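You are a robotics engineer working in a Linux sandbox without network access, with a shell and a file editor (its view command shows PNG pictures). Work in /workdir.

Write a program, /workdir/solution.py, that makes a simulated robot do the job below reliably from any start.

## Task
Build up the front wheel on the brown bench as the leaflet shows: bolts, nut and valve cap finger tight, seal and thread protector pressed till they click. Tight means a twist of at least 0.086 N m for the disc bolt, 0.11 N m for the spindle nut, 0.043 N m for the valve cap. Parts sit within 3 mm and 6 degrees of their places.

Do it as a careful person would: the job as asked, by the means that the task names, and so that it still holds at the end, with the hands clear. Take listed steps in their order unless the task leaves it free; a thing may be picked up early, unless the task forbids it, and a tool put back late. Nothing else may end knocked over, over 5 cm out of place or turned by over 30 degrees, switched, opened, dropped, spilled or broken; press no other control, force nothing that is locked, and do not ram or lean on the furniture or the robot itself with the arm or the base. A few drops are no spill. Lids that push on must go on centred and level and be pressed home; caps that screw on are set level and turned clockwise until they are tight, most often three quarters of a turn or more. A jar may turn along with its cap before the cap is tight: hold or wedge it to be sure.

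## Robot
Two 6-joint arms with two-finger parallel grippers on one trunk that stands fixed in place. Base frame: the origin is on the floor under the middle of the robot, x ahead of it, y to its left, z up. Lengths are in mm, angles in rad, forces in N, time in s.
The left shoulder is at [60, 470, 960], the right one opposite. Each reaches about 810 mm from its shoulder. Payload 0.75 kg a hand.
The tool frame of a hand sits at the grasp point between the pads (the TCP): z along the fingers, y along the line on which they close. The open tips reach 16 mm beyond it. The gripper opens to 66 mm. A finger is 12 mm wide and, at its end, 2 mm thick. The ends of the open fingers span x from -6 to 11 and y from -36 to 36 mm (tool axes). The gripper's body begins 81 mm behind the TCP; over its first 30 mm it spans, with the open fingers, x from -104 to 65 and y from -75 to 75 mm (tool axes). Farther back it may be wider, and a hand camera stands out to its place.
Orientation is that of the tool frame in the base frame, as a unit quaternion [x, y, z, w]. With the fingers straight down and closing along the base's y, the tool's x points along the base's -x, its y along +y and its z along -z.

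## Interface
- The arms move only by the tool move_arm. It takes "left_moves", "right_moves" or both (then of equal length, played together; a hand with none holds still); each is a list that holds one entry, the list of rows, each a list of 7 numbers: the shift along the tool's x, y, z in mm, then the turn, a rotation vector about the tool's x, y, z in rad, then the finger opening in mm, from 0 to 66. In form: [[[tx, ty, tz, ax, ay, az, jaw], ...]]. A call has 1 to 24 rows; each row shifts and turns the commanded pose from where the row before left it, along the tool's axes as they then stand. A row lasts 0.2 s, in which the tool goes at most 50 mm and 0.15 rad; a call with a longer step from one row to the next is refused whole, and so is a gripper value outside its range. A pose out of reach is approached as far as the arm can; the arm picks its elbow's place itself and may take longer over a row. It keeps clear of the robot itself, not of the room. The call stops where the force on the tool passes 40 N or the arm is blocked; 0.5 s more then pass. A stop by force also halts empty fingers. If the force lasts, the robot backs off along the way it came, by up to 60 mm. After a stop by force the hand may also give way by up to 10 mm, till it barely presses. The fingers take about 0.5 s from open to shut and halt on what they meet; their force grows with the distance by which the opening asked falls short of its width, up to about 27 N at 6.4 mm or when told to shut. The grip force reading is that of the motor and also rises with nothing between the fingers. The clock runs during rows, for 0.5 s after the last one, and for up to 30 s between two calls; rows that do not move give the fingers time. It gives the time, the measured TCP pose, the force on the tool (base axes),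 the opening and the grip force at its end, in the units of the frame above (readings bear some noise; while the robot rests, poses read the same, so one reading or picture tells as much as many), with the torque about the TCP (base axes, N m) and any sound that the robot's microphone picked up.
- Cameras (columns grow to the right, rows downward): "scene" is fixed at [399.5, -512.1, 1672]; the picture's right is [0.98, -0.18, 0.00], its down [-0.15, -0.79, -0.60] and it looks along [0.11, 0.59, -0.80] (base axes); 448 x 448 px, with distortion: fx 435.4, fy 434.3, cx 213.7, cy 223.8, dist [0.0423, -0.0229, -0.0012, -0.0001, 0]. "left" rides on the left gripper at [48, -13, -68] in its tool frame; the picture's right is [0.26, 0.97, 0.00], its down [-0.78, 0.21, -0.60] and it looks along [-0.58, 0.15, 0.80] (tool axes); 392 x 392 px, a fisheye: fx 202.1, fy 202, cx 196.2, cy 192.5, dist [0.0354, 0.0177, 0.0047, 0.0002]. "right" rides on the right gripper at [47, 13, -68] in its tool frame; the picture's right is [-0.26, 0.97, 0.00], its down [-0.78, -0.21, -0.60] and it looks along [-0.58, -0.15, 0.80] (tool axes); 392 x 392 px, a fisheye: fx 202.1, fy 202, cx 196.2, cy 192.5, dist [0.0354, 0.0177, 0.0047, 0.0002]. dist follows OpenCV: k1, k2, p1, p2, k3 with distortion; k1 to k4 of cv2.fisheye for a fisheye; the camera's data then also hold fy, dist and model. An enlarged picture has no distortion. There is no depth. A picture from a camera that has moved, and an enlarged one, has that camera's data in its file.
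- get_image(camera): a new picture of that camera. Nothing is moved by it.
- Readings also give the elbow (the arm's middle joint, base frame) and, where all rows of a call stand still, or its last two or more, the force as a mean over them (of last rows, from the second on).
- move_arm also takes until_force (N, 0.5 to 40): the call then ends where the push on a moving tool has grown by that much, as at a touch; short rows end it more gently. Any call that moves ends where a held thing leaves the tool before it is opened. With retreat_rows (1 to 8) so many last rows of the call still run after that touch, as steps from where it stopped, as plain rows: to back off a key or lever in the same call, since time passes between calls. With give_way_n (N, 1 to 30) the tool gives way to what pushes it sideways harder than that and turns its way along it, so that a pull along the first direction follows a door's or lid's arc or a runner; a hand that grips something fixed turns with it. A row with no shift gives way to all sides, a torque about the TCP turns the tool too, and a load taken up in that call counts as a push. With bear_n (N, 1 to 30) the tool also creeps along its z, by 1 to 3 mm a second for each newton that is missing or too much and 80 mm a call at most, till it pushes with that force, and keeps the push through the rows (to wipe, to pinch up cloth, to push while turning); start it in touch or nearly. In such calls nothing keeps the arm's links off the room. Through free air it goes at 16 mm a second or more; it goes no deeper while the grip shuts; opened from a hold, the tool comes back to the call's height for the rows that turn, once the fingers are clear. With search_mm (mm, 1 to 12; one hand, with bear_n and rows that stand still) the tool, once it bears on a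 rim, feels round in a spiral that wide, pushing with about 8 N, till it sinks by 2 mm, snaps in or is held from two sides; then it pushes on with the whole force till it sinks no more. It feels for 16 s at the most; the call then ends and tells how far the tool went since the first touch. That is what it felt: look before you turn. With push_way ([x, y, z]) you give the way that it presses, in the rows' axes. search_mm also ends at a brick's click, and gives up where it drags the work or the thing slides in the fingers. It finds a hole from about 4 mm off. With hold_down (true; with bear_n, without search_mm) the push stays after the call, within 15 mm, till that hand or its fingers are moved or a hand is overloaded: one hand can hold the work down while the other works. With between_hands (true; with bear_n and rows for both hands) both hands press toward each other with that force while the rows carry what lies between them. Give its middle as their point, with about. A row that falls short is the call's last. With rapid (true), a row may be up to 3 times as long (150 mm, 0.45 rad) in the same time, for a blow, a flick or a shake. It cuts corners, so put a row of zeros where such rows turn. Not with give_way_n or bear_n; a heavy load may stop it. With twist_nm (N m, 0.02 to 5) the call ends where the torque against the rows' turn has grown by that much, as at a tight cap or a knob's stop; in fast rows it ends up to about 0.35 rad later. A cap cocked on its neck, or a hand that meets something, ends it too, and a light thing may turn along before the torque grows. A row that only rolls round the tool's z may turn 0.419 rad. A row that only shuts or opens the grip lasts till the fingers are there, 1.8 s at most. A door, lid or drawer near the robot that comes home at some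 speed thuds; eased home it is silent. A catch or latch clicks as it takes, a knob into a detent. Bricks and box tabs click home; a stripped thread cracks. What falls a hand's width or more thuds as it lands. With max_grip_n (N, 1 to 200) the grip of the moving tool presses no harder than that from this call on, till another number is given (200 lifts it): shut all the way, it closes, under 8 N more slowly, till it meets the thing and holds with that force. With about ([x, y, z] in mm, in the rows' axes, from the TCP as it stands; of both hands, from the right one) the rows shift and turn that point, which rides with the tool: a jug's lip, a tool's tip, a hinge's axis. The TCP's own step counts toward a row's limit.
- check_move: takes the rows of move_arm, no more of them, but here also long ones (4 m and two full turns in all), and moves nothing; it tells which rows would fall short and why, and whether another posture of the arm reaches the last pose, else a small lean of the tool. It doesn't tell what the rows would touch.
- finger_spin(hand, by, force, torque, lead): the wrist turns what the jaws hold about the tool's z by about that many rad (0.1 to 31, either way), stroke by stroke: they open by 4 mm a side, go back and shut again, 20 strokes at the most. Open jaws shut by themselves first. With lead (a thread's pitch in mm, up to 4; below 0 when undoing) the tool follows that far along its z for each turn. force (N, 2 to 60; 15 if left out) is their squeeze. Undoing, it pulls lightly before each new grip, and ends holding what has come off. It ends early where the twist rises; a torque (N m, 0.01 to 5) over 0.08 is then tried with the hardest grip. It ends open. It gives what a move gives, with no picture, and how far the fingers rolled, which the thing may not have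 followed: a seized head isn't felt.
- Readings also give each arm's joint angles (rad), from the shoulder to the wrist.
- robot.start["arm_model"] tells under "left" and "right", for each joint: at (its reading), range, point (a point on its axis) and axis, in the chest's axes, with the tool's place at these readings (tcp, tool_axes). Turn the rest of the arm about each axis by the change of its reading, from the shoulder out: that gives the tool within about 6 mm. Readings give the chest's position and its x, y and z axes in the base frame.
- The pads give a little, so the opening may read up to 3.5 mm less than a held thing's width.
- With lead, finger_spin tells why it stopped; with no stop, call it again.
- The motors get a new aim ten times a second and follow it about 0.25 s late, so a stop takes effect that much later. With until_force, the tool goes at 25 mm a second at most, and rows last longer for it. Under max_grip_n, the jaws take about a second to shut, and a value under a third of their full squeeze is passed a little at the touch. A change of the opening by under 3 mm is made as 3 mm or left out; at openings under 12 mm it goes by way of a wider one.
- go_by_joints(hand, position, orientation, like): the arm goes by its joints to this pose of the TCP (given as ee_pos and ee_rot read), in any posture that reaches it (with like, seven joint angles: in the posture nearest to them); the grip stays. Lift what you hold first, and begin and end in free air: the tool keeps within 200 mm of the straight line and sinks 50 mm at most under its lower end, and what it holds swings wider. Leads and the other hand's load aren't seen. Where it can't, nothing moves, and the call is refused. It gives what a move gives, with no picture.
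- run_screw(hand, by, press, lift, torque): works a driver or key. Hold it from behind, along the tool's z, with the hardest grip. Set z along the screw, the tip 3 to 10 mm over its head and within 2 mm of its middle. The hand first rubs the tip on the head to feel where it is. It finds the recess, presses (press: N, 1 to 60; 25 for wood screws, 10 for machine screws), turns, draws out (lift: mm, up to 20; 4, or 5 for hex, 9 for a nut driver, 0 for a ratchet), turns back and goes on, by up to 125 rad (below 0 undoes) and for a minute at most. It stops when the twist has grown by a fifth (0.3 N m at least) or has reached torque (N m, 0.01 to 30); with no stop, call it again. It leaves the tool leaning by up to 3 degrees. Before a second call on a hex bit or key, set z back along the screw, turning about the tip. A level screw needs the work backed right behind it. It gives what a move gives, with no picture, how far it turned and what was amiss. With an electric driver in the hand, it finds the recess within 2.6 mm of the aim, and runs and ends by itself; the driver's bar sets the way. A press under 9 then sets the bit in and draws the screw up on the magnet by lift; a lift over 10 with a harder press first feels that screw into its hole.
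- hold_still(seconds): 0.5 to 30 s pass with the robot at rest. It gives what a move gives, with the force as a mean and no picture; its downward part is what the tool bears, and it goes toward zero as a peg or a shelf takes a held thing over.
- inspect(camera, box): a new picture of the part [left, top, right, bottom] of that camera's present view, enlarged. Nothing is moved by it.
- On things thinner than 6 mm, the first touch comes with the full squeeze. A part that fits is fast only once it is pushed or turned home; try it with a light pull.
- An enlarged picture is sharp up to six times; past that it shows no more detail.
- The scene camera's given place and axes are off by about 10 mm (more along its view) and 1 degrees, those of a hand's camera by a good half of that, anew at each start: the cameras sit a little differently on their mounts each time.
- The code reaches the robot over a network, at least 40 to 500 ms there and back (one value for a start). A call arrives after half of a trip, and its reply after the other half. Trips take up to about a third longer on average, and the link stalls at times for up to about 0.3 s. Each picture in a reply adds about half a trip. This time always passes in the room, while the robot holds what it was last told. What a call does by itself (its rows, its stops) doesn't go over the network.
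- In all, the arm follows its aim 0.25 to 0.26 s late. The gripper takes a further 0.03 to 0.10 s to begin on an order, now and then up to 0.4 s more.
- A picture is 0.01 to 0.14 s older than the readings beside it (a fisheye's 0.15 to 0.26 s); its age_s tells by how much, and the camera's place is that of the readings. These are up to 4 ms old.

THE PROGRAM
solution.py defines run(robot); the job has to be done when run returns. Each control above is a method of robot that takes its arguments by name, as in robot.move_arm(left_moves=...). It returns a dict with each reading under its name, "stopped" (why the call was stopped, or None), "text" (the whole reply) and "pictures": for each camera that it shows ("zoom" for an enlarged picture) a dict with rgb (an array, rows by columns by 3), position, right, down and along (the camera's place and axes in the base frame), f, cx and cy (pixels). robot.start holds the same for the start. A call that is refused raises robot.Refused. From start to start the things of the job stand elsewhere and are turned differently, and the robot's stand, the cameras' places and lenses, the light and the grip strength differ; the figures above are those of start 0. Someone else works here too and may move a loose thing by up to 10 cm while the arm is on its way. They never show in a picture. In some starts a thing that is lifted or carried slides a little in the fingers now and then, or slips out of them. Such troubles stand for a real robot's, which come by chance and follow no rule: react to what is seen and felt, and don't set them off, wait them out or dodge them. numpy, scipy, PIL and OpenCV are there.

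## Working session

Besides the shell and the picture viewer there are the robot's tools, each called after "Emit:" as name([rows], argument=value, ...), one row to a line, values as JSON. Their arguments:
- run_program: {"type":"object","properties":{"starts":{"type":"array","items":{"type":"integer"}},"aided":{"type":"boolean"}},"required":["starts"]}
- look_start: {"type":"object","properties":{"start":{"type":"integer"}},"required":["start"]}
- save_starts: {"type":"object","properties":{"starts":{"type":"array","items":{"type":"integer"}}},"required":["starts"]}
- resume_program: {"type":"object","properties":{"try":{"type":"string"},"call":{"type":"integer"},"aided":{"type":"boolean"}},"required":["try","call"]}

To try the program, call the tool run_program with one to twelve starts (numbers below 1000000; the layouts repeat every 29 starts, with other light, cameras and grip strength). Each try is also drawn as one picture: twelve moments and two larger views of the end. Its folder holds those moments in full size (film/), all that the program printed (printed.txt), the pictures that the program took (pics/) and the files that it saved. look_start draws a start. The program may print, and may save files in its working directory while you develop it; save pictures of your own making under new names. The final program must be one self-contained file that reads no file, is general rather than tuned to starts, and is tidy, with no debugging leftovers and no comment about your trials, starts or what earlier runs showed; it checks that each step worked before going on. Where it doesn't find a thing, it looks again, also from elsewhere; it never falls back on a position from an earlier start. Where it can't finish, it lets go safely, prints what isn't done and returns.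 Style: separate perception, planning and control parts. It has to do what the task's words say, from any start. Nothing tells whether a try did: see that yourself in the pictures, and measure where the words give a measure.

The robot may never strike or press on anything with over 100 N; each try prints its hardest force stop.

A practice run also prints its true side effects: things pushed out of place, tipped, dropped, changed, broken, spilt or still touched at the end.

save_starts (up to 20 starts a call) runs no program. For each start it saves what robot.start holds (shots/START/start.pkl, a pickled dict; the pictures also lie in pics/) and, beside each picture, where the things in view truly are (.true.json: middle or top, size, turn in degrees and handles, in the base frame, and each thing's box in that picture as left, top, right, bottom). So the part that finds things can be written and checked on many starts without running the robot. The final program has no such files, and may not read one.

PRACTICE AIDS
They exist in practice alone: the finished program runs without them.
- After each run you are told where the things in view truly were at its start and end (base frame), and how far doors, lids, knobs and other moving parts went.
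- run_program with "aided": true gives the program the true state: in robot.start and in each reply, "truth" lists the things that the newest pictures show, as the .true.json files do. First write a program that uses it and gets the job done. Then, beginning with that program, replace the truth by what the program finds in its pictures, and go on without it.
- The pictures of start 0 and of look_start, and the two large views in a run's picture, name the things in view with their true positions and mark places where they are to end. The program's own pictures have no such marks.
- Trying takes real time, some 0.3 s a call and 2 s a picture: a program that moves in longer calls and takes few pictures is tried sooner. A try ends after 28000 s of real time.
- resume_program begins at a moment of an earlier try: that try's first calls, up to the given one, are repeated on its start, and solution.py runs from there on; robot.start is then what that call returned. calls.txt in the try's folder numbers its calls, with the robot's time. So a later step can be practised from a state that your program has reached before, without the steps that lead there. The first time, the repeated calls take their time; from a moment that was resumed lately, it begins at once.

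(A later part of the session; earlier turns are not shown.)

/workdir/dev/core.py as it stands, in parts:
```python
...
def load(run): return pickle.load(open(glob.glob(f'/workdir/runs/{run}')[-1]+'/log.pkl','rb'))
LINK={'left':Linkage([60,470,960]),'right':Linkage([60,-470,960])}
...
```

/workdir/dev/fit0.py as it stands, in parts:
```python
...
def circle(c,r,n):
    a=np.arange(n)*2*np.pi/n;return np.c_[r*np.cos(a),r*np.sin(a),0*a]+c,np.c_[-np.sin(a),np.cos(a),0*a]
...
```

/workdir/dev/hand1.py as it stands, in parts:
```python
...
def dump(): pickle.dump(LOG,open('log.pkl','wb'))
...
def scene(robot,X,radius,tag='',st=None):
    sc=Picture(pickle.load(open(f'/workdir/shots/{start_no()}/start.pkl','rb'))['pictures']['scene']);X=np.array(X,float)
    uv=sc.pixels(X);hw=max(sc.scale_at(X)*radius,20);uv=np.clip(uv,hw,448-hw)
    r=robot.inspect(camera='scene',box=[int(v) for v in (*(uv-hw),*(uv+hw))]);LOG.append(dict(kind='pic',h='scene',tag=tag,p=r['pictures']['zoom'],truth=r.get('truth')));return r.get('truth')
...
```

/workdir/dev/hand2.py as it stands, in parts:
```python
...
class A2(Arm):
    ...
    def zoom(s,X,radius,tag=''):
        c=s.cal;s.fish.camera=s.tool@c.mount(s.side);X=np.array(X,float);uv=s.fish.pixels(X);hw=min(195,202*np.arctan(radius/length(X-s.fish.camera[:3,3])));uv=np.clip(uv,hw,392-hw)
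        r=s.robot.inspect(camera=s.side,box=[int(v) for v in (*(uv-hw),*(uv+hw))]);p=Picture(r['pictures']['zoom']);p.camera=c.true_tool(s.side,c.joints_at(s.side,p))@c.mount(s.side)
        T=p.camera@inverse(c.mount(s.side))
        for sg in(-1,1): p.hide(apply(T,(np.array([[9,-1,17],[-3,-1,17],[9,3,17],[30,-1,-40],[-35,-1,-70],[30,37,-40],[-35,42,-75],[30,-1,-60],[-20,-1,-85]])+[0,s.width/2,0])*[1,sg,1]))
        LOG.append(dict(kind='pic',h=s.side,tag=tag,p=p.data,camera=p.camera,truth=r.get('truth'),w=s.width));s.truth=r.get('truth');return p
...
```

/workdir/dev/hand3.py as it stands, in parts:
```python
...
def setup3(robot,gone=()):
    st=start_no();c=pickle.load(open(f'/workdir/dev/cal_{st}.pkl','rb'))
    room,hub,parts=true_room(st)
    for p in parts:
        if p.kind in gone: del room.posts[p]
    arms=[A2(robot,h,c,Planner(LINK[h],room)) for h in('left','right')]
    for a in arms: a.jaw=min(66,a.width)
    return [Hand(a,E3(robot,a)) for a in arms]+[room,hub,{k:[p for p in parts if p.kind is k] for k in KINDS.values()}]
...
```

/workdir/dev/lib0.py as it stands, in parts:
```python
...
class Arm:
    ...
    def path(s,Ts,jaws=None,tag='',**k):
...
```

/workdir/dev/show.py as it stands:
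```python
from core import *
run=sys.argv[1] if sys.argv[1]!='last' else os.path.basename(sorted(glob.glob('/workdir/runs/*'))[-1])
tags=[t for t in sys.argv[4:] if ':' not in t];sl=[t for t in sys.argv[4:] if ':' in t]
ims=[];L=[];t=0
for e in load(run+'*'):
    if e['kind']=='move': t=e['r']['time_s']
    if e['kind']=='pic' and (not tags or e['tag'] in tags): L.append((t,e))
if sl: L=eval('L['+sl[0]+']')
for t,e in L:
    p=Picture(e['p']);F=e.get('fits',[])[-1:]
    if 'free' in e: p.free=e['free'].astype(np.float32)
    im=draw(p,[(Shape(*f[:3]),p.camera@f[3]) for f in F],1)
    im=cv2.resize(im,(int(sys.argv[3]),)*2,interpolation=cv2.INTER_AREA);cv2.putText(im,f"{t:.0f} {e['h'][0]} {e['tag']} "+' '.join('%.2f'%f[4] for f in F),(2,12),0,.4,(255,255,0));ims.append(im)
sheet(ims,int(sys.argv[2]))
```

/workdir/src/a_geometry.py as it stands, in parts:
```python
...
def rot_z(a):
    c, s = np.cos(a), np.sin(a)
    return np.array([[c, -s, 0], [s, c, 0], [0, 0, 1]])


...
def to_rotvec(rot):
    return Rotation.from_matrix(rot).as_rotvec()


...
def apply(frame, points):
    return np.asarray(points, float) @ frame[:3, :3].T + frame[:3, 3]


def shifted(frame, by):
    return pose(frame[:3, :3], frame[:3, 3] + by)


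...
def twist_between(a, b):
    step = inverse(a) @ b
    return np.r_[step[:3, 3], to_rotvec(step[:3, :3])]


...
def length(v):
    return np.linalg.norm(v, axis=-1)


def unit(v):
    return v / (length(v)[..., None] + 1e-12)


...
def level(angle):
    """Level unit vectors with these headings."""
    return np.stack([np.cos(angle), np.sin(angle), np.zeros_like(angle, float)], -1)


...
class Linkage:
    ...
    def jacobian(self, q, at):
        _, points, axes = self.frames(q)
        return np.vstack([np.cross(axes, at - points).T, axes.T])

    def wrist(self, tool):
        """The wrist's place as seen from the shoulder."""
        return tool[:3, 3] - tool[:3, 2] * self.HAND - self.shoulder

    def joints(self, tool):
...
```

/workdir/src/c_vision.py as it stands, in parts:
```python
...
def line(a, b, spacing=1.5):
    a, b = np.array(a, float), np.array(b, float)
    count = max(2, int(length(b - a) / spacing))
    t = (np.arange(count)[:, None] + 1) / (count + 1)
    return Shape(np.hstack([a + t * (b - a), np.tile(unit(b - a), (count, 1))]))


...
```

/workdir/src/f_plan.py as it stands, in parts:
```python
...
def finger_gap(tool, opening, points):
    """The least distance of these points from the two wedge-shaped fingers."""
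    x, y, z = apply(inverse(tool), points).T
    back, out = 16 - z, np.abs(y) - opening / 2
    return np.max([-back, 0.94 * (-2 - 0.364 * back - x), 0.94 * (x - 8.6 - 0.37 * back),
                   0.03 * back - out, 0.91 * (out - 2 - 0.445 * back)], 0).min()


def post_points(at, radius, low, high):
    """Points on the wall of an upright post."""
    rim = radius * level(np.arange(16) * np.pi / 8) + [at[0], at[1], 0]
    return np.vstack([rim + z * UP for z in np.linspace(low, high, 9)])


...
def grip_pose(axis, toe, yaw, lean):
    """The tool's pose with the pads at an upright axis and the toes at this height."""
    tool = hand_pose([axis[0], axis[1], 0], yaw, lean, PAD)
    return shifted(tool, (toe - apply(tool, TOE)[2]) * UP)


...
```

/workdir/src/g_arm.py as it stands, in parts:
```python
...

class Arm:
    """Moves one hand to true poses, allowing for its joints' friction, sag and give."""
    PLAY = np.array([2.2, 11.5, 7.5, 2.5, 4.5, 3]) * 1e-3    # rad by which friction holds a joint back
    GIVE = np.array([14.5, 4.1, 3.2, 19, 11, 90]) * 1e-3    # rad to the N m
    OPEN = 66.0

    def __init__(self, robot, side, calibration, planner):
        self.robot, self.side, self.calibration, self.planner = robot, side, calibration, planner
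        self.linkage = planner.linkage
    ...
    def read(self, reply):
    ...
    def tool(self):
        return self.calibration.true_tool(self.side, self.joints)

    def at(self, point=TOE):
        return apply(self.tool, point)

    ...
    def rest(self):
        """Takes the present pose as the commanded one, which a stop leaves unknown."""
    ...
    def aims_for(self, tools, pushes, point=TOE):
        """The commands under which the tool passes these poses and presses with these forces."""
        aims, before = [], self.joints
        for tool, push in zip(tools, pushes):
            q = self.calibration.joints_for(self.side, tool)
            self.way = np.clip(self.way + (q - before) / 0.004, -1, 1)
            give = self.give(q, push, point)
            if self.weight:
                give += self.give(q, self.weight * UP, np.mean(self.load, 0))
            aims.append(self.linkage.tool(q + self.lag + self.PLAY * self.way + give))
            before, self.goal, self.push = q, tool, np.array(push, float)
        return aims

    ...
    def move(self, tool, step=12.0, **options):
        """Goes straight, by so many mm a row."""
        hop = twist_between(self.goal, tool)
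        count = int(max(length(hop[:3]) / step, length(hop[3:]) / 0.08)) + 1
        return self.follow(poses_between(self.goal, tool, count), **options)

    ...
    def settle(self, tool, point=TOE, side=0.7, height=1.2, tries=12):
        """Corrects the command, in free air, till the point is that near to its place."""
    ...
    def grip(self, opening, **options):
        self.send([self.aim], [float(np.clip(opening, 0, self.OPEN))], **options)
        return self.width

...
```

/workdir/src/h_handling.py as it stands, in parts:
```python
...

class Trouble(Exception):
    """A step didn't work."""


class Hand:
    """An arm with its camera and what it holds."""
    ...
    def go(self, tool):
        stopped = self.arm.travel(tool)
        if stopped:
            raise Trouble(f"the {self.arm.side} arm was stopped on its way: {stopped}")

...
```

Emit:
resume_program(try="034_start8", call=529, aided=true)

```text
start 8: the program ran to its end; ended at 902 s after 123 calls; force stops 9, the hardest at 59 N; side effects: fw wheel is still touched; fw disc is still touched; picture: runs/035_start8/film.png
truly, at the start (base frame, mm): long distance tube middle [300.0, -269.0, 770.0], turned 74.0 degrees; ball bearing middle [439.0, -153.0, 746.0], turned 160.0 degrees; brake disc middle [373.0, 676.0, 758.0], turned -84.0 degrees; short collar middle [355.0, -80.0, 751.0], turned 10.0 degrees; spindle washer middle [302.0, -63.0, 755.0], turned -100.0 degrees; dust seal middle [308.0, -161.0, 744.0], turned -71.0 degrees; disc bolt middle [287.0, -224.0, 758.0], turned -89.0 degrees; disc bolt middle [327.0, -224.0, 758.0], turned -89.0 degrees; disc bolt middle [367.0, -223.0, 758.0], turned -89.0 degrees; disc bolt middle [407.0, -222.0, 758.0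], turned -89.0 degrees; spindle nut middle [360.0, -39.0, 745.0], turned -104.0 degrees; thread protector middle [256.0, 509.0, 748.0], turned -107.0 degrees; valve cap middle [245.0, 95.0, 748.0], turned -94.0 degrees; washer peg middle [302.0, -63.0, 749.0], turned -100.0 degrees; bench wheel middle [555.0, 230.0, 826.0], turned -90.0 degrees; bolt block middle [347.0, -223.0, 750.0], turned -89.0 degrees
truly, at the end (base frame, mm): brake disc middle [552.0, 235.0, 867.0], turned -177.0 degrees; short collar middle [353.0, -143.0, 751.0], turned -14.0 degrees; spindle washer middle [302.0, -63.0, 755.0], turned -100.0 degrees; dust seal middle [552.0, 234.0, 866.0], turned -57.0 degrees; disc bolt middle [286.0, -224.0, 758.0], turned -90.0 degrees; disc bolt middle [326.0, -224.0, 758.0], turned -90.0 degrees; disc bolt middle [366.0, -224.0, 758.0], turned -90.0 degrees; disc bolt middle [524.0, 206.0, 871.0], turned -167.0 degrees; spindle nut middle [360.0, -39.0, 745.0], turned -104.0 degrees; thread protector middle [256.0, 509.0, 748.0], turned -107.0 degrees; valve cap middle [245.0, 95.0, 748.0], turned -94.0 degrees; bench wheel middle [552.0, 234.0, 826.0], turned -91.0 degrees; green lead middle [329.0, -499.0, 743.0]; green plug middle [426.0, -522.0, 746.0], turned -90.0 degrees; green plug middle [426.0, -476.0, 746.0], turned -90.0 degrees; white plug middle [426.0, -574.0, 746.0], turned -90.0 degrees
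eft hand): the force on the tool passed its limit at 40 N (the readings are from after the stop); the commanded pose is now the mea']
  >> 852.5 ['stopped in row 1 (left hand): the force on the tool passed its limit at 51 N (the readings are from after the stop); the commanded pose is now the mea']
  >> 856.4 ['stopped in row 7 (left hand): the force on the tool passed its limit at 46 N (the readings are from after the stop); the commanded pose is now the mea']
1 -8.9 0.0 0.27 [-3.9  0.3 18.3];  >> 859.5 ["left hand out of reach, approached as far as the arm can: row 3 (row 3: the arm can't take that pose from this posture; short by 16.0 mm and 0.105 rad"]
2 -12.4 0.0 0.4 [-11.6  -0.2  19.5];3 -20.0 0.0 0.08 [-21.1   0.1  11.9];  >> 864.5 ['stopped in row 2 (left hand): the force on the tool passed its limit at 46 N (the readings are from after the stop); the commanded pose is now the mea']
  >> 867.9 ['stopped (left hand): the force on the tool passed its limit at 45 N (the readings are from after the stop); the commanded pose is now the measured one']
4 -19.5 0.0 0.05 [-7.1  5.   3.2];
0.0 [ 64.69 -14.14 856.88] 0.0 ([527.0, 202.0, 871.0], -49.0, 0) [-22.89 -14.77 -10.84]
  >> 878.7 ['stopped in row 1 (left hand): the force on the tool passed its limit at 53 N (the readings are from after the stop); the commanded pose is now the mea']
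  >> 886.8 ['stopped in row 13 (left hand): the arm was blocked (hand on something outside); the commanded pose is now the measured one']
  >> 888.5 ['stopped (left hand): the force on the tool passed its limit at 59 N (the readings are from after the stop); the commanded pose is now the measured one']
1 -22.9 0.0 0.12 [ 2.1 -2.7  0.9];  >> 891.9 ['stopped in row 13 (left hand): the arm was blocked (hand on something outside); the commanded pose is now the measured one']
2 -27.8 0.3 -0.15 [ 5.6 -2.7 35.7];  >> 894.6 ['stopped in row 2 (left hand): the force on the tool passed its limit at 55 N (the readings are from after the stop); the commanded pose is now the mea']
  >> 896.3 ['stopped (left hand): the force on the tool passed its limit at 49 N (the readings are from after the stop); the commanded pose is now the measured one']
3 -33.6 0.0 -0.02 [-1.1  0.8  0.6];  >> 898.8 ['stopped in row 10 (left hand): the arm was blocked (hand on something outside); the commanded pose is now the measured one']
4 -38.7 0.0 -0.11 [ 0.1 -3.2 31.8];
0.0 [ 17.68  -0.29 856.88] 0.0 ([524.0, 206.0, 871.0], -167.0, 0) [-86.75 -45.75 -42.16]
```

```bash
cd /workdir/dev && head -17 ../runs/035_start8/printed.txt | cut -c1-260; python3 show.py last 7 190 :14
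```

```text
  >> 727.3 ["left hand out of reach, approached as far as the arm can: row 2 (row 2: the arm can't take that pose from this posture; short by 6.0 mm and 0.017 rad)"]
0.92 [  0.99  -1.14 860.25] 0.7 ([527.0, 202.0, 873.0], 178.0, 0) [ 0.83 -1.22 22.91]
0.43 [ -1.63   0.1  858.53] 6.6 ([527.0, 202.0, 873.0], 142.0, 0) [ 9.8  12.62 20.21]
0.45 [ -4.8    1.19 856.65] 16.0 ([527.0, 202.0, 873.0], 10.0, 0) [-10.64 -17.24  15.07]
0.49 [  2.04  -0.36 855.69] 30.4 ([527.0, 202.0, 873.0], 113.0, 0) [11.37 11.63 24.02]
0.56 [  8.3   -3.74 856.47] 47.3 ([527.0, 202.0, 873.0], 84.0, 0) [-0.17 -1.05 14.64]
0.62 [ -0.82  -1.7  856.64] 15.6 ([527.0, 202.0, 873.0], 31.0, 0) [ 1.62  0.65 18.57]
0.57 [ -0.7   -1.81 856.68] 56.7 ([527.0, 202.0, 873.0], -27.0, 0) [ 1.82  0.12 17.73]
0.51 [  6.27  -1.73 856.73] 41.8 ([527.0, 202.0, 872.0], -90.0, 0) [ 1.79 -0.07 18.03]
0.54 [  5.4   -2.08 856.71] 15.4 ([527.0, 202.0, 872.0], -148.0, 0) [ 1.77  0.63 17.7 ]
0.63 [  4.16  -1.84 856.76] 16.6 ([527.0, 202.0, 872.0], 152.0, 0) [ 1.13  1.53 18.14]
0.55 [  4.43  -0.85 856.7 ] 54.2 ([527.0, 202.0, 872.0], 93.0, 0) [ 1.26  1.35 17.44]
0.48 [  3.25   0.02 856.82] 30.7 ([527.0, 202.0, 871.0], 32.0, 0) [ 0.31  1.85 17.11]
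0.55 [ -0.34  -0.9  856.96] 7.5 ([527.0, 202.0, 871.0], -30.0, 0) [ 2.65  0.56 17.09]
  >> 829.1 ["left hand out of reach, approached as far as the arm can: row 1 (row 1: the arm can't take that pose from this posture; short by 13.0 mm and 0.07 rad)"]
  >> 834.8 ['stopped in row 7 (left hand): the held thing left the tool; the commanded pose is now the measured one']
1 -23.0 0.0 0.15 [-0.8 -2.8  3. ];2 -17.9 0.0 -0.18 [-5.2 -7.1 25.9];3 -22.2 0.0 0.13 [ -7.8 -11.8  19.2];4 -27.3 0.0 0.02 [ -7.4 -11.5  14.3];
```

View /tmp/m.png

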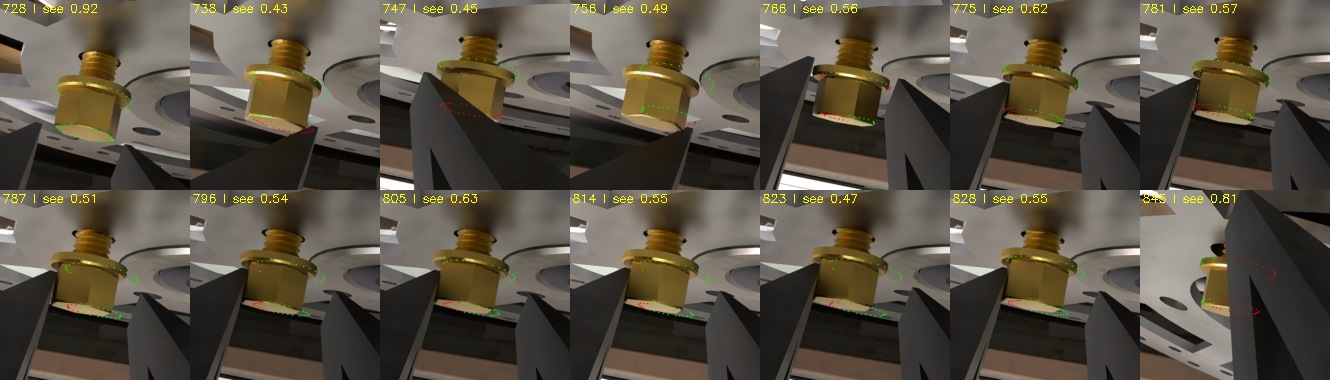

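```bash
cd /workdir
python3 - <<'E'
s=open('src/h_handling.py').read()
t='''class Trouble(Exception):
    """A step didn't work."""


'''
open('src/h_handling.py','w').write(s.replace(t,''))
s=open('src/g_arm.py').read()
s=s.replace('class Arm:',t+'class Arm:')
s=s.replace('''            self.way = np.clip(''','''            if np.any(q < JOINT_LOW - 0.12) or np.any(q > JOINT_HIGH + 0.1):
                raise Trouble(f"the {self.side} arm can't take a pose that the step needs")
            self.way = np.clip(''')
open('src/g_arm.py','w').write(s)
E
cat > solution.py <<'E'
import sys; sys.path.insert(0,'/workdir/dev')
from hand3 import *
@guarded
def run(robot):
    HL,HR,room,hub,parts=setup3(robot);L=HL.arm;C=hub+[28,-28,0];sp=post_points(hub,6,872,910);lean=54*DEG
    T=grip_pose(C,920,-45*DEG,lean);L.jaw=30;HL.go(T)
    for z in(895,888,880,872):
        T=grip_pose(C,z,-45*DEG,lean);L.settle(T,PAD,1,1,6);w=L.grip(0,max_grip_n=5);w2=L.grip(0,max_grip_n=200);print(z,w,w2,L.r['left_grip_force'],L.at(PAD)-apply(T,PAD),round(finger_gap(L.tool,w,sp),1),L.joints);L.zoom(hub+30*UP,40,'in');L.grip(30)
    L.move(grip_pose(C,915,-45*DEG,lean));L.jaw=11
    for yaw,z in((0,886),(0,872),(4,886)):
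        s=level((yaw+90)*DEG);T=grip_pose(C-2*level(yaw*DEG),z,yaw*DEG,lean);A=shifted(T,-12*s-6*level(yaw*DEG))
        if L.at()[2]>900: L.move(grip_pose(C-20*level(-.4),930,-45*DEG,lean));L.move(shifted(A,40*UP-12*level(-.4)))
        L.settle(A,PAD,1.5,1,4);L.move(shifted(T,-4*s));L.move(T,push=1.5*s);print(yaw,z,rot_z(-yaw*DEG)@(L.at(PAD)-apply(T,PAD)),round(finger_gap(L.tool,11,sp),1),L.joints,L.force);scene(robot,hub+30*UP,50,'side');L.move(A)
E
```

```text
(no output)
```

Emit:
run_program(starts=[0], aided=true)

```text
start 0: the program ran to its end; ended at 70 s after 59 calls; force stops 0; side effects: none; picture: runs/036_start0/film.png
truly, at the start (base frame, mm): long distance tube middle [605.0, -216.0, 770.0], turned 5.0 degrees; ball bearing middle [557.0, -161.0, 746.0], turned -123.0 degrees; brake disc middle [609.0, 601.0, 758.0], turned -96.0 degrees; short collar middle [415.0, -240.0, 751.0], turned -30.0 degrees; spindle washer middle [407.0, -109.0, 755.0], turned -89.0 degrees; dust seal middle [467.0, -157.0, 744.0], turned 0.0 degrees; disc bolt middle [477.0, -286.0, 758.0], turned -83.0 degrees; disc bolt middle [516.0, -282.0, 758.0], turned -83.0 degrees; disc bolt middle [556.0, -277.0, 758.0], turned -83.0 degrees; disc bolt middle [596.0, -273.0, 758.0], turned -83.0 degrees; spindle nut middle [413.0, -48.0, 745.0], turned -99.0 degrees; thread protector middle [409.0, 464.0, 748.0], turned -111.0 degrees; valve cap middle [412.0, -11.0, 748.0], turned -55.0 degrees; washer peg middle [407.0, -109.0, 749.0], turned -89.0 degrees; bolt block middle [536.0, -280.0, 750.0], turned -83.0 degrees; red lead middle [479.0, -450.0, 743.0]
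truly, at the end (base frame, mm): long distance tube middle [605.0, -216.0, 770.0], turned 5.0 degrees; ball bearing middle [557.0, -161.0, 746.0], turned -123.0 degrees; brake disc middle [609.0, 601.0, 758.0], turned -96.0 degrees; short collar middle [415.0, -240.0, 751.0], turned -30.0 degrees; spindle washer middle [407.0, -109.0, 755.0], turned -89.0 degrees; dust seal middle [467.0, -157.0, 744.0], turned 0.0 degrees; disc bolt middle [477.0, -286.0, 758.0], turned -83.0 degrees; disc bolt middle [516.0, -282.0, 758.0], turned -83.0 degrees; disc bolt middle [556.0, -277.0, 758.0], turned -83.0 degrees; disc bolt middle [596.0, -273.0, 758.0], turned -83.0 degrees; spindle nut middle [413.0, -48.0, 745.0], turned -99.0 degrees; thread protector middle [409.0, 464.0, 748.0], turned -111.0 degrees; valve cap middle [412.0, -11.0, 748.0], turned -55.0 degrees; bench wheel middle [705.0, 180.0, 826.0], turned -90.0 degrees; leaflet middle [946.0, 186.0, 1033.0], turned -89.0 degrees; washer peg middle [407.0, -109.0, 749.0], turned -89.0 degrees
895 0.0 0.0 0.0 [2.23 0.15 3.78] -1.0 [-0.33  1.06  0.59 -0.6   0.67  0.67]
888 2.3 2.0 26.7 [ 0.39 -0.56 -0.11] -3.8 [-0.33  1.06  0.63 -0.64  0.64  0.71]
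880 2.3 2.6 6.2 [-0.25 -0.23 -4.75] -3.9 [-0.33  1.07  0.64 -0.65  0.63  0.73]
872 2.3 2.3 12.5 [-0.78 -0.02 -1.51] -4.2 [-0.33  1.07  0.66 -0.66  0.62  0.75]
0 886 [ -0.38   1.02 -13.37] -5.6 [-0.55  1.14  0.5   0.63  0.77 -0.94] [ 26.5 -20.2  -7. ]
0 872 [ 1.92 -0.95 -3.67] -6.0 [-0.55  1.13  0.54  0.66  0.72 -0.94] [ 24.1 -15.   -4.4]
)
    ~~~~~~~~^^^^^^^^^^^^^^^
  File "/workdir/src/g_arm.py", line 119, in settle
    if self.move(tool):
       ~~~~~~~~~^^^^^^
  File "/workdir/src/g_arm.py", line 105, in move
    return self.follow(poses_between(self.goal, tool, count), **options)
           ~~~~~~~~~~~^^^^^^^^^^^^^^^^^^^^^^^^^^^^^^^^^^^^^^^^^^^^^^^^^^
  File "/workdir/src/g_arm.py", line 99, in follow
    return self.send(self.aims_for(tools, pushes, point), **options)
                     ~~~~~~~~~~~~~^^^^^^^^^^^^^^^^^^^^^^
  File "/workdir/src/g_arm.py", line 84, in aims_for
    raise Trouble(f"the {self.side} arm can't take a pose that the step needs")
core.Trouble: the left arm can't take a pose that the step needs
```

```bash
cd /workdir/dev && python3 show.py last 5 270 1:; python3 - <<'E'
from hand3 import *
for e in load('036_start0'):
    if e['kind']=='move' and e['r']['time_s']>48: print(e['r']['time_s'],apply(e['tool'],TOE),e['r']['left_wrist_force'],(e['lag']*1e3).round(),((e['aim']-e['q'])*1e3).round())
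E
```

```text
48.1 [733.65 150.54 870.48] [-11.3, 1.7, -0.2] [  1. -23. -11.   1.  -0.  -5.] [  2. -21.  -8.   3.   0.  -6.]
49.1 [733.65 150.54 870.48] [-11.4, 1.8, 0.6] [  1. -23. -11.   1.  -0.  -5.] [  2. -21.  -8.   3.   0.  -6.]
50.7 [733.96 150.83 870.5 ] [11.5, -3.0, 0.0] [  1. -23. -11.   1.  -0.  -5.] [  2. -21.  -9.  -0.   3.   2.]
52.4 [732.73 150.7  908.3 ] [4.1, -1.6, -7.0] [  1. -23. -11.   1.  -0.  -5.] [  2.   8.  65. -72. -93.  91.]
53.7 [715.43 159.05 923.01] [27.8, -8.5, -2.8] [  1. -23. -11.   1.  -0.  -5.] [  -1.  107. -261.   69.   80.  -94.]
56.7 [715.93 145.05 929.17] [-18.7, 13.2, -0.4] [  1. -23. -11.   1.  -0.  -5.] [  249.  -138.   194. -1282.  -166.  1666.]
58.2 [726.01 137.56 888.29] [-18.6, 12.2, 2.1] [  1. -23. -11.   1.  -0.  -5.] [  -3. -134.   97.    6.   17.   -1.]
59.2 [727.62 140.96 885.87] [-18.6, 13.7, 1.7] [  3. -18. -15.   5.   3.  -2.] [  0. -19.  -3.   1. -13.  -5.]
60.2 [734.74 149.72 887.99] [-19.3, 12.8, 1.8] [  3. -18. -15.   5.   3.  -2.] [-14. -29.  27.  28.  -8. -31.]
61.2 [732.57 153.05 872.6 ] [26.5, -20.2, -7.0] [  3. -18. -15.   5.   3.  -2.] [ -1. -11. -51.  -4.  10.  21.]
62.8 [728.06 139.7  886.83] [-6.2, 4.3, 1.9] [  3. -18. -15.   5.   3.  -2.] [ 44. -59.  52.   1. -39.  14.]
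64.0 [726.45 140.26 868.66] [8.8, -6.5, 2.8] [  3. -18. -15.   5.   3.  -2.] [  1. -17. -58. -24.  40.  35.]
65.0 [728.22 139.28 881.14] [-17.1, 11.0, 0.8] [  3. -18. -22.  -1.   6.   3.] [  3. -15.  22.  15. -20. -10.]
66.0 [727.7  138.79 872.8 ] [8.8, -6.2, 1.2] [  4. -19.  -7.   3.  -3.   1.] [  5. -24. -22.  -5.  12.   6.]
67.1 [735.49 149.66 874.81] [-19.3, 12.0, 2.0] [  4. -19.  -7.   3.  -3.   1.] [-16. -30.  17.  19.   3. -28.]
68.1 [735.02 151.11 868.35] [24.1, -15.0, -4.4] [  4. -19.  -7.   3.  -3.   1.] [ -1.  -2. -53. -16.  29.  -5.]
69.6 [727.54 141.37 871.24] [-19.0, 13.0, 2.1] [  4. -19.  -7.   3.  -3.   1.] [ 41. -47.  32.   2. -32.   9.]
```

View /tmp/m.png

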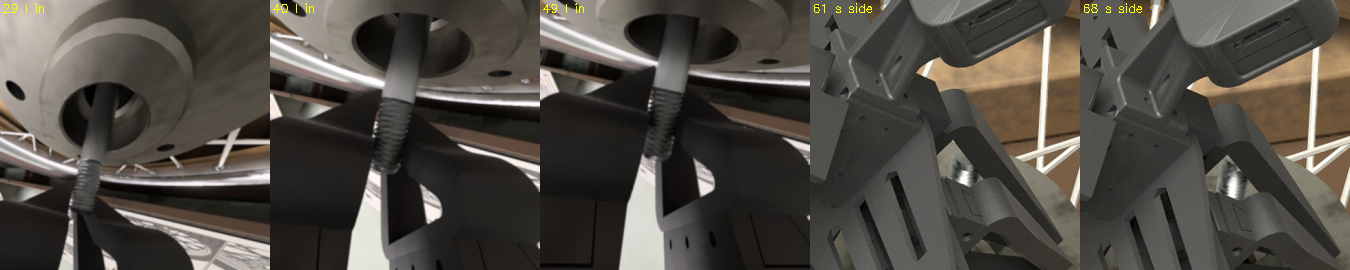

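```bash
cd /workdir/dev && python3 - <<'E'
from hand3 import *
K=LINK['left']
for e in load('036_start0'):
    if e['kind']=='move' and e['h']=='left' and e['r']['time_s']>15:
        t=e['r']['time_s'];A,Q=K.tool(e['aim']),K.tool(e['q'])
        if t>44 or t<25: print(t,(A[:3,3]-Q[:3,3]).round(1),(to_rotvec(A[:3,:3]@Q[:3,:3].T)/DEG).round(1),length(K.wrist(A)).round(1),length(K.wrist(Q)).round(1),np.array(e['r']['left_joint angles'])[[1,3]],e['q'][1:3].round(3))
        if t in(56.7,): print(e['r']['text'][:300])
E
grep -E " (56.7|61.2) s" ../runs/036_start0/calls.txt
```

```text
15.9 [ 1.  -0.9 12.8] [-0.6 -1.2 -0.3] 594.0 593.9 [1.05 0.6 ] [1.05 0.59]
16.8 [ 1.  -0.9 12.8] [-0.6 -1.2 -0.3] 594.0 593.9 [1.05 0.6 ] [1.05 0.59]
18.4 [ 2.  -0.  14.2] [-0.5 -1.2 -0. ] 594.0 593.2 [1.05 0.6 ] [1.05 0.61]
19.4 [ 3.4 -1.1 25. ] [-1.  -1.3  0.2] 594.0 591.2 [1.06 0.63] [1.05 0.64]
20.4 [1.4 2.1 1.8] [-0.  -0.7  0.3] 592.0 593.0 [1.06 0.6 ] [1.05 0.61]
21.3 [ 2.3 -0.6 18.3] [-0.9 -1.4  0.1] 593.3 592.6 [1.06 0.61] [1.06 0.61]
22.6 [ 2.7 -0.7 19.8] [-1.  -1.6 -0.1] 591.8 590.9 [1.06 0.64] [1.06 0.64]
23.5 [ 1.9  1.4 17.5] [-0.9 -1.4  0.6] 591.4 592.5 [1.06 0.62] [1.06 0.62]
24.5 [ 2.7  0.3 23.2] [-0.6 -2.   0.1] 592.6 592.1 [1.06 0.62] [1.06 0.62]
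44.6 [ 5.1  0.2 26.1] [-0.8 -2.2  0.4] 592.2 590.6 [1.07 0.65] [1.07 0.65]
45.6 [ 2.7 -0.6 18.5] [-0.8 -1.6 -0.1] 590.6 589.9 [1.07 0.65] [1.07 0.66]
48.1 [ 3.   0.8 19.1] [-0.6 -1.4  0.3] 590.5 589.9 [1.07 0.65] [1.07 0.66]
49.1 [ 3.   0.8 19.1] [-0.6 -1.4  0.3] 590.5 589.9 [1.07 0.65] [1.07 0.66]
50.7 [ 2.7  0.5 19.1] [-0.5 -1.6 -0.1] 590.5 589.8 [1.07 0.65] [1.07 0.66]
52.4 [  4.2   1.3 -18.9] [-0.7 -1.9  0.6] 590.5 594.5 [1.04 0.58] [1.04 0.58]
53.7 [21.1 -8.  24.5] [-1.3 -2.9  0.1] 596.2 577.1 [0.9  0.81] [0.9  0.81]
56.7 [ 6.3 23.  33.1] [ -0.   -4.6 -44. ] 578.0 592.8 [0.99 0.61] [0.99 0.61]
time_s: 56.7
left_ee_pos: [709.1, 148.9, 943.3]
left_ee_rot: [-0.04, 0.894, -0.028, 0.446]
left_wrist_force: [-18.7, 13.2, -0.4]
left_wrist_torque: [-0.22, -0.1, -0.18]
left_gripper_width: 11.3
left_grip_force: 0.1
left_joint angles: [0.576, 0.995, 0.0, 0.611, -0.632, 0.799, 0.939]
left_elbow: [298.
58.2 [-8.7  5.8 53.7] [-0.5 -1.3  0.4] 593.9 599.0 [1.12 0.5 ] [1.12 0.5 ]
59.2 [ 2.3 -2.4 16.9] [-1.2 -1.6 -0.3] 600.1 600.0 [1.14 0.47] [1.14 0.47]
60.2 [-3.7 -6.9 12.2] [-0.3 -1.2 -0.1] 600.2 601.3 [1.15 0.44] [1.15 0.44]
61.2 [ 4.9 -3.4 28.7] [-0.8 -2.5 -0.4] 600.9 598.7 [1.14 0.5 ] [1.14 0.5 ]
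62.8 [13.5 25.6 24.5] [-0.5 -1.8  0.7] 598.1 600.4 [1.14 0.47] [1.14 0.46]
64.0 [ 3.4  0.  31.6] [-0.8 -1.4  0.4] 600.2 597.6 [1.14 0.52] [1.14 0.53]
65.0 [1.6 1.1 4.7] [-0.1 -0.9 -0.3] 598.4 599.4 [1.14 0.49] [1.14 0.49]
66.0 [ 4.   2.2 25.7] [-1.1 -1.6  0.5] 599.4 598.4 [1.14 0.51] [1.14 0.51]
67.1 [-4.6 -8.2 15.6] [-0.7 -1.   0.1] 598.0 598.8 [1.15 0.5 ] [1.15 0.5 ]
68.1 [ 3.  -1.6 20.3] [-1.9 -1.1  1.2] 599.3 596.7 [1.13 0.54] [1.13 0.54]
69.6 [14.2 23.8 24. ] [-0.8 -2.   0.9] 596.5 598.1 [1.14 0.52] [1.14 0.52]
46 56.7 s move_arm
50 61.2 s move_arm
```

```bash
cd /workdir/dev && python3 - <<'E'
from hand3 import *
K=LINK['left'];L=[e for e in load('036_start0') if e['kind']=='move' and e['h']=='left']
for p,e,n in zip(L,L[1:],L[2:]):
    t=e['r']['time_s']
    if 17<t<27 or 57<t: print(t,((n['aim']-e['aim'])*1e3).round()[:3],'moved',((e['q']-p['q'])*1e3).round()[:3],'err',((n['aim']-e['q'])*1e3+[0,20,9,0,0,0]).round(),e['way'][:3])
E
```

```text
18.4 [0. 0. 0.] moved [-0. -3. 11.] err [ 2.  9. -4. -2.  3.  2.] [ 0.09  1.   -1.  ]
19.4 [ 1.  5. 31.] moved [ 1.  1. 30.] err [ 1. 12. -3. -3.  1. -7.] [0.41 1.   1.  ]
20.4 [ -0.  -5. -21.] moved [ -1.   1. -28.] err [ 2.  6.  4. -3. -5.  1.] [ 0.1   0.43 -1.  ]
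21.3 [ 1. -2. 25.] moved [1. 3. 7.] err [  2.   0.  22. -10. -16.  11.] [0.27 0.19 1.  ]
22.6 [ -0. -11.   5.] moved [-0. -1. 26.] err [  2.  -9.   2. -14.  -2.  11.] [ 0.06 -0.66  1.  ]
23.5 [  0.   3. -18.] moved [ -0.   1. -24.] err [  2.  -8.   8. -13.  -6.   5.] [ 0.1 -0.4 -1. ]
24.5 [ 0. -4. 18.] moved [ 1. -1.  6.] err [  1. -10.  19.   0. -13.  -4.] [ 0.17 -0.68  1.  ]
58.2 [   5.  129. -121.] moved [   1.  128. -115.] err [  3.  15. -14.   7.   1.  -1.] [-0.29  1.   -1.  ]
59.2 [ 4.  5. -4.] moved [  2.  14. -21.] err [ 4.  6.  2.  6. -4.  2.] [ 0.55  1.   -1.  ]
60.2 [ 18.   7. -15.] moved [ 18.  14. -34.] err [  4.  -2.  21.   6. -21.  -6.] [ 1.    0.93 -1.  ]
61.2 [ 20. -46.  63.] moved [  5. -11.  63.] err [ 19. -37.  21.  14.  -9.   2.] [ 1. -1.  1.]
62.8 [-41.  39. -48.] moved [-24.   2. -40.] err [ 2.  0. 14.  4. -6.  2.] [-1.  1. -1.]
64.0 [ 1.  3. 42.] moved [ 1. -3. 63.] err [ 2.  6. -7.  0.  2.  2.] [-0.57  0.39  1.  ]
65.0 [  2.  -7. -22.] moved [ -0.   1. -38.] err [ 5. -2.  9.  4. -8.  1.] [ 0.2  -0.18 -1.  ]
66.0 [ 1. -3. 30.] moved [ 0.  2. 22.] err [ 6. -7. 16.  3. -6. -3.] [ 0.31 -0.38  1.  ]
67.1 [ 18.  17. -27.] moved [ 22.   3. -10.] err [ 2.  7. -0. -3. -2.  3.] [ 1.    0.44 -0.68]
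68.1 [ 20. -38.  57.] moved [  3. -11.  44.] err [ 19. -20.  13.   2.  12. -24.] [ 1. -1.  1.]
```

```bash
cd /workdir && cat > solution.py <<'E'
import sys; sys.path.insert(0,'/workdir/dev')
from hand3 import *
@guarded
def run(robot):
    HL,HR,room,hub,parts=setup3(robot);L=HL.arm;C=hub+[28,60,0];T=grip_pose(C,925,-40*DEG,48*DEG);HL.go(T);L.rest();A=L.aim.copy();D={};rng=np.random.default_rng(0)
    def gj(B): L.aim=B;L.read(robot.go_by_joints(hand='left',position=B[:3,3].tolist(),orientation=Rotation.from_matrix(B[:3,:3]).as_quat().tolist()))
    def raw(rows,**k): L.read(robot.move_arm(left_moves=[[[*map(float,r),66.] for r in rows]],**k))
    def mv(B,n=1,z=0,**k): d=twist_between(L.aim,B);L.aim=B;raw([d/n]*n+[d*0]*z,**k)
    kinds={'zero':lambda d:raw([np.zeros(6)]),'tiny':lambda d:mv(shifted(A,.01*d)),'small':lambda d:mv(shifted(A,.1*d)),'half':lambda d:mv(shifted(A,.5*d)),'half+1':lambda d:mv(shifted(A,.5*d),1,1),'half+5':lambda d:mv(shifted(A,.5*d),1,5),'five':lambda d:mv(shifted(A,.5*d),5),'20':lambda d:mv(shifted(A,.5*d),20),'big':lambda d:mv(shifted(A,6*d),2),'gj':lambda d:gj(shifted(A,.5*d)),'until':lambda d:mv(shifted(A,.5*d),until_force=40),'rapid':lambda d:mv(shifted(A,.5*d),rapid=True)}
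    for k,f in kinds.items():
        for i in range(16):
            f(unit(rng.normal(size=3)));D.setdefault(k,[]).append(np.r_[L.linkage.joints(L.aim),L.joints,L.force,L.torque])
    pickle.dump(D,open('d.pkl','wb'))
E
cat > dev/lag4.py <<'E'
from core import *
K=LINK['left'];D=pickle.load(open(sorted(glob.glob('/workdir/runs/*/d.pkl'))[-1],'rb'))
for k,v in D.items():
    v=np.array(v);E=[];P=[]
    for r in v:
        aim,q,W=r[:6],r[6:12],r[12:];T=K.tool(q);J=K.jacobian(q,T[:3,3]);J[:3]/=1000;cmd=q-Arm.GIVE*(W@J)
        R=rot_z(-q[0]);A,Cm=K.tool(aim),K.tool(cmd);E.append(np.r_[(cmd-aim)*1e3,R@(Cm[:3,3]-A[:3,3])]);P.append(R@(T[:3,3]-A[:3,3]))
    E=np.array(E);print(k.ljust(7),E.std(0).round(1),np.std(P,0).round(1),'mean',E.mean(0)[:3].round(1),'ac',round(np.corrcoef(E[1:,2],E[:-1,2])[0,1],1))
E
```

```text
(no output)
```

Emit:
run_program(starts=[0], aided=true)

```text
start 0: the program ran to its end; ended at 292 s after 198 calls; force stops 0; side effects: none; picture: runs/037_start0/film.png
truly, at the start (base frame, mm): long distance tube middle [605.0, -216.0, 770.0], turned 5.0 degrees; ball bearing middle [557.0, -161.0, 746.0], turned -123.0 degrees; brake disc middle [609.0, 601.0, 758.0], turned -96.0 degrees; short collar middle [415.0, -240.0, 751.0], turned -30.0 degrees; spindle washer middle [407.0, -109.0, 755.0], turned -89.0 degrees; dust seal middle [467.0, -157.0, 744.0], turned 0.0 degrees; disc bolt middle [477.0, -286.0, 758.0], turned -83.0 degrees; disc bolt middle [516.0, -282.0, 758.0], turned -83.0 degrees; disc bolt middle [556.0, -277.0, 758.0], turned -83.0 degrees; disc bolt middle [596.0, -273.0, 758.0], turned -83.0 degrees; spindle nut middle [413.0, -48.0, 745.0], turned -99.0 degrees; thread protector middle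 [409.0, 464.0, 748.0], turned -111.0 degrees; valve cap middle [412.0, -11.0, 748.0], turned -55.0 degrees; washer peg middle [407.0, -109.0, 749.0], turned -89.0 degrees; bolt block middle [536.0, -280.0, 750.0], turned -83.0 degrees; red lead middle [479.0, -450.0, 743.0]
truly, at the end (base frame, mm): long distance tube middle [605.0, -216.0, 770.0], turned 5.0 degrees; ball bearing middle [557.0, -161.0, 746.0], turned -123.0 degrees; brake disc middle [609.0, 601.0, 758.0], turned -96.0 degrees; short collar middle [415.0, -240.0, 751.0], turned -30.0 degrees; spindle washer middle [407.0, -109.0, 755.0], turned -89.0 degrees; dust seal middle [467.0, -157.0, 744.0], turned 0.0 degrees; disc bolt middle [477.0, -286.0, 758.0], turned -83.0 degrees; disc bolt middle [516.0, -282.0, 758.0], turned -83.0 degrees; disc bolt middle [556.0, -277.0, 758.0], turned -83.0 degrees; disc bolt middle [596.0, -273.0, 758.0], turned -83.0 degrees; spindle nut middle [413.0, -48.0, 745.0], turned -99.0 degrees; thread protector middle [409.0, 464.0, 748.0], turned -111.0 degrees; valve cap middle [412.0, -11.0, 748.0], turned -55.0 degrees; bench wheel middle [705.0, 180.0, 826.0], turned -90.0 degrees; leaflet middle [946.0, 186.0, 1033.0], turned -89.0 degrees; washer peg middle [407.0, -109.0, 749.0], turned -89.0 degrees
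```

```bash
cd /workdir/dev && python3 lag4.py
```

```text
zero    [5.  1.5 0.7 1.4 0.9 1.4 0.4 3.7 1.4] [0. 0. 0.] mean [ 6.3 18.2  1.6] ac -0.5
tiny    [3.4 1.2 0.7 1.2 1.  1.8 0.3 2.5 1.3] [0. 0. 0.] mean [ 5.4 18.8  1.9] ac -0.1
small   [8.1 3.5 3.7 1.8 9.8 3.1 2.5 6.4 5. ] [0.1 0.1 0.1] mean [ 6.5 19.2  1.8] ac 0.1
half    [ 9.1  3.6  8.   1.5 11.1  3.9  3.5  7.2  6.2] [0.5 0.2 1.6] mean [ 4.6 20.8 -1.6] ac 0.6
half+1  [12.2  4.   7.2  2.4 13.1  4.3  3.6  9.4  6.2] [0.3 0.3 0.2] mean [15.  14.8 -5. ] ac 0.7
half+5  [13.1  5.1  7.8  3.1 18.1  4.6  4.3 10.4  8. ] [0.4 0.4 1. ] mean [16.5 16.8 -6.4] ac 0.4
five    [13.8  6.2  7.3  4.3 20.2  6.9  4.9 10.9  9. ] [0.5 0.3 2.2] mean [ 6.1 23.1 -6. ] ac -0.1
20      [5.6 2.1 3.6 1.4 1.9 2.2 0.6 4.1 1.2] [0.3 0.3 0.3] mean [ 2.  25.1 -1.7] ac 0.0
big     [26.4 18.5  9.1  5.4 39.5 11.5  8.4 20.9 16.9] [1.2 1.9 8.5] mean [-2.4 25.2  4.9] ac 0.4
gj      [8.7 3.4 2.8 2.9 9.6 4.4 2.1 6.7 4.1] [0.3 0.3 0.7] mean [ 9.  16.1  2.5] ac -0.2
until   [10.1  3.5  6.   2.4 15.1  2.8  3.7  8.   6.3] [0.3 0.3 0.7] mean [11.8 15.8 -0.9] ac 0.3
rapid   [12.   3.3  7.4  2.4 13.3  4.5  3.8  9.4  6.5] [0.2 0.3 0.6] mean [ 6.5 18.5 -0.6] ac 0.4
```

```bash
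cd /workdir/dev && cat > lag5.py <<'E'
from core import *
D=pickle.load(open(sorted(glob.glob('/workdir/runs/*/d.pkl'))[-1],'rb'));v=np.vstack(list(D.values()))
im=np.full((800,1400,3),255,np.uint8);x=(np.arange(len(v))*1390/len(v)).astype(int)
for n,j in enumerate((0,1,2,4)):
    y0=100+200*n
    for c,col in((j,(255,0,0)),(6+j,(0,0,255))):
        y=y0-(v[:,c]-v[:,c].mean())*1e3*[10,3,2,3][n];cv2.polylines(im,[np.c_[x,y.clip(y0-99,y0+99)].astype(np.int32)],False,col)
i=0
for k in D: cv2.line(im,(x[i],0),(x[i],800),(200,200,200));cv2.putText(im,str(k),(x[i],12),0,.5,(0,0,0));i+=len(D[k])
Image.fromarray(im).save('/tmp/m.png')
E
python3 lag5.py
```

```text
(no output)
```

View /tmp/m.png

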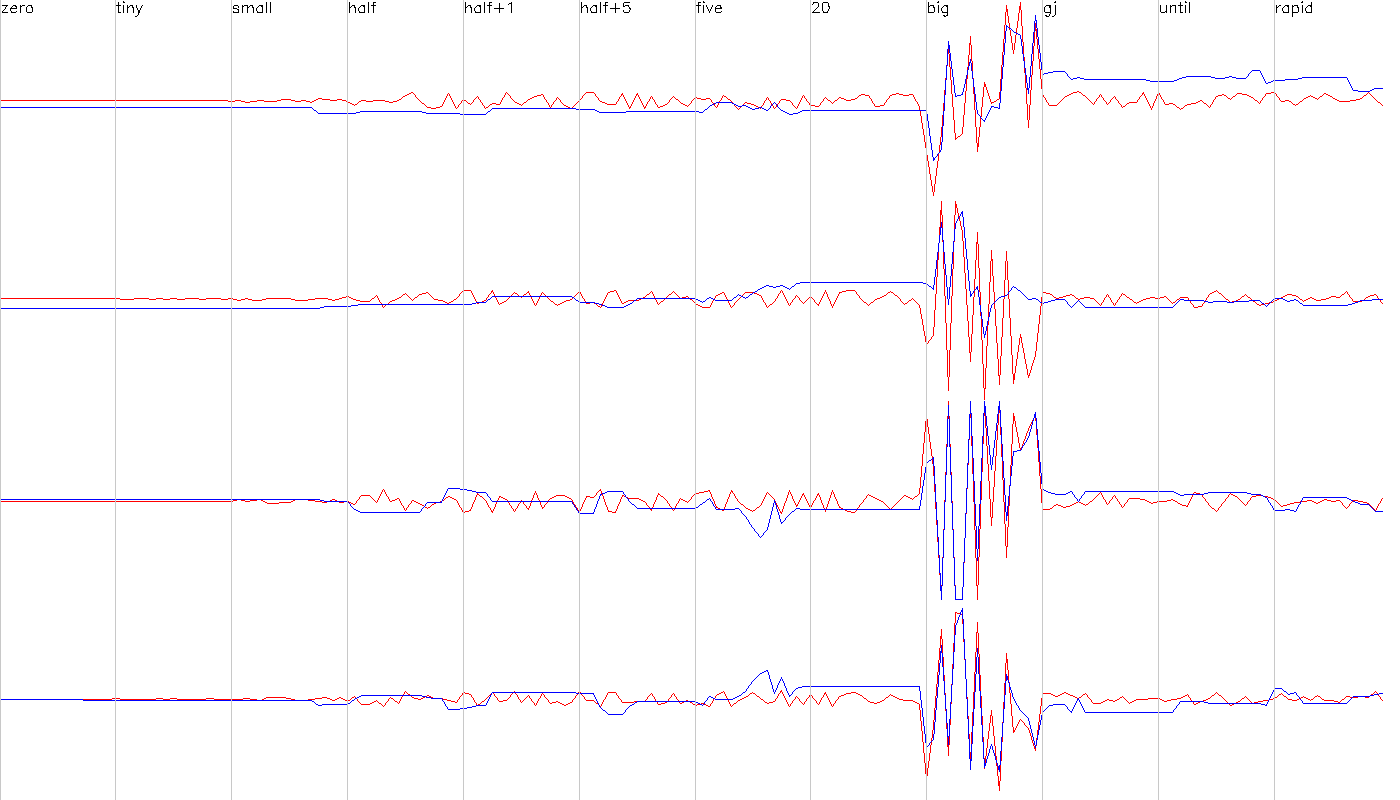

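```bash
cd /workdir/dev && cat > lag6.py <<'E'
from core import *
K=LINK['left'];im=np.full((660,1320,3),255,np.uint8)
for row,run in enumerate(('036_start0','034_start8')):
    L=[e for e in load(run) if e['kind']=='move' and e['h']=='left'][2:];X=[];Y=[]
    for e,n in zip(L,L[1:]):
        q=e['q'];J=K.jacobian(q,K.tool(q)[:3,3]);X.append(-np.array(e['r']['left_wrist_force'])@J[:3]/1000);Y.append((n['aim']-q)*1e3)
    X,Y=np.array(X),np.array(Y)
    for c,j in enumerate((0,1,2,4)):
        for x,y in zip(X[:,j],Y[:,j]-np.median(Y[:,j])): cv2.circle(im,(int(165+330*c+np.clip(x*20,-160,160)),int(165+330*row-np.clip(y*5,-160,160))),2,(0,0,255),-1)
        cv2.line(im,(165+330*c,0),(165+330*c,660),(200,200,200));cv2.line(im,(0,165+330*row),(1320,165+330*row),(200,200,200))
Image.fromarray(im).save('/tmp/m.png')
E
python3 lag6.py
```

```text
(no output)
```

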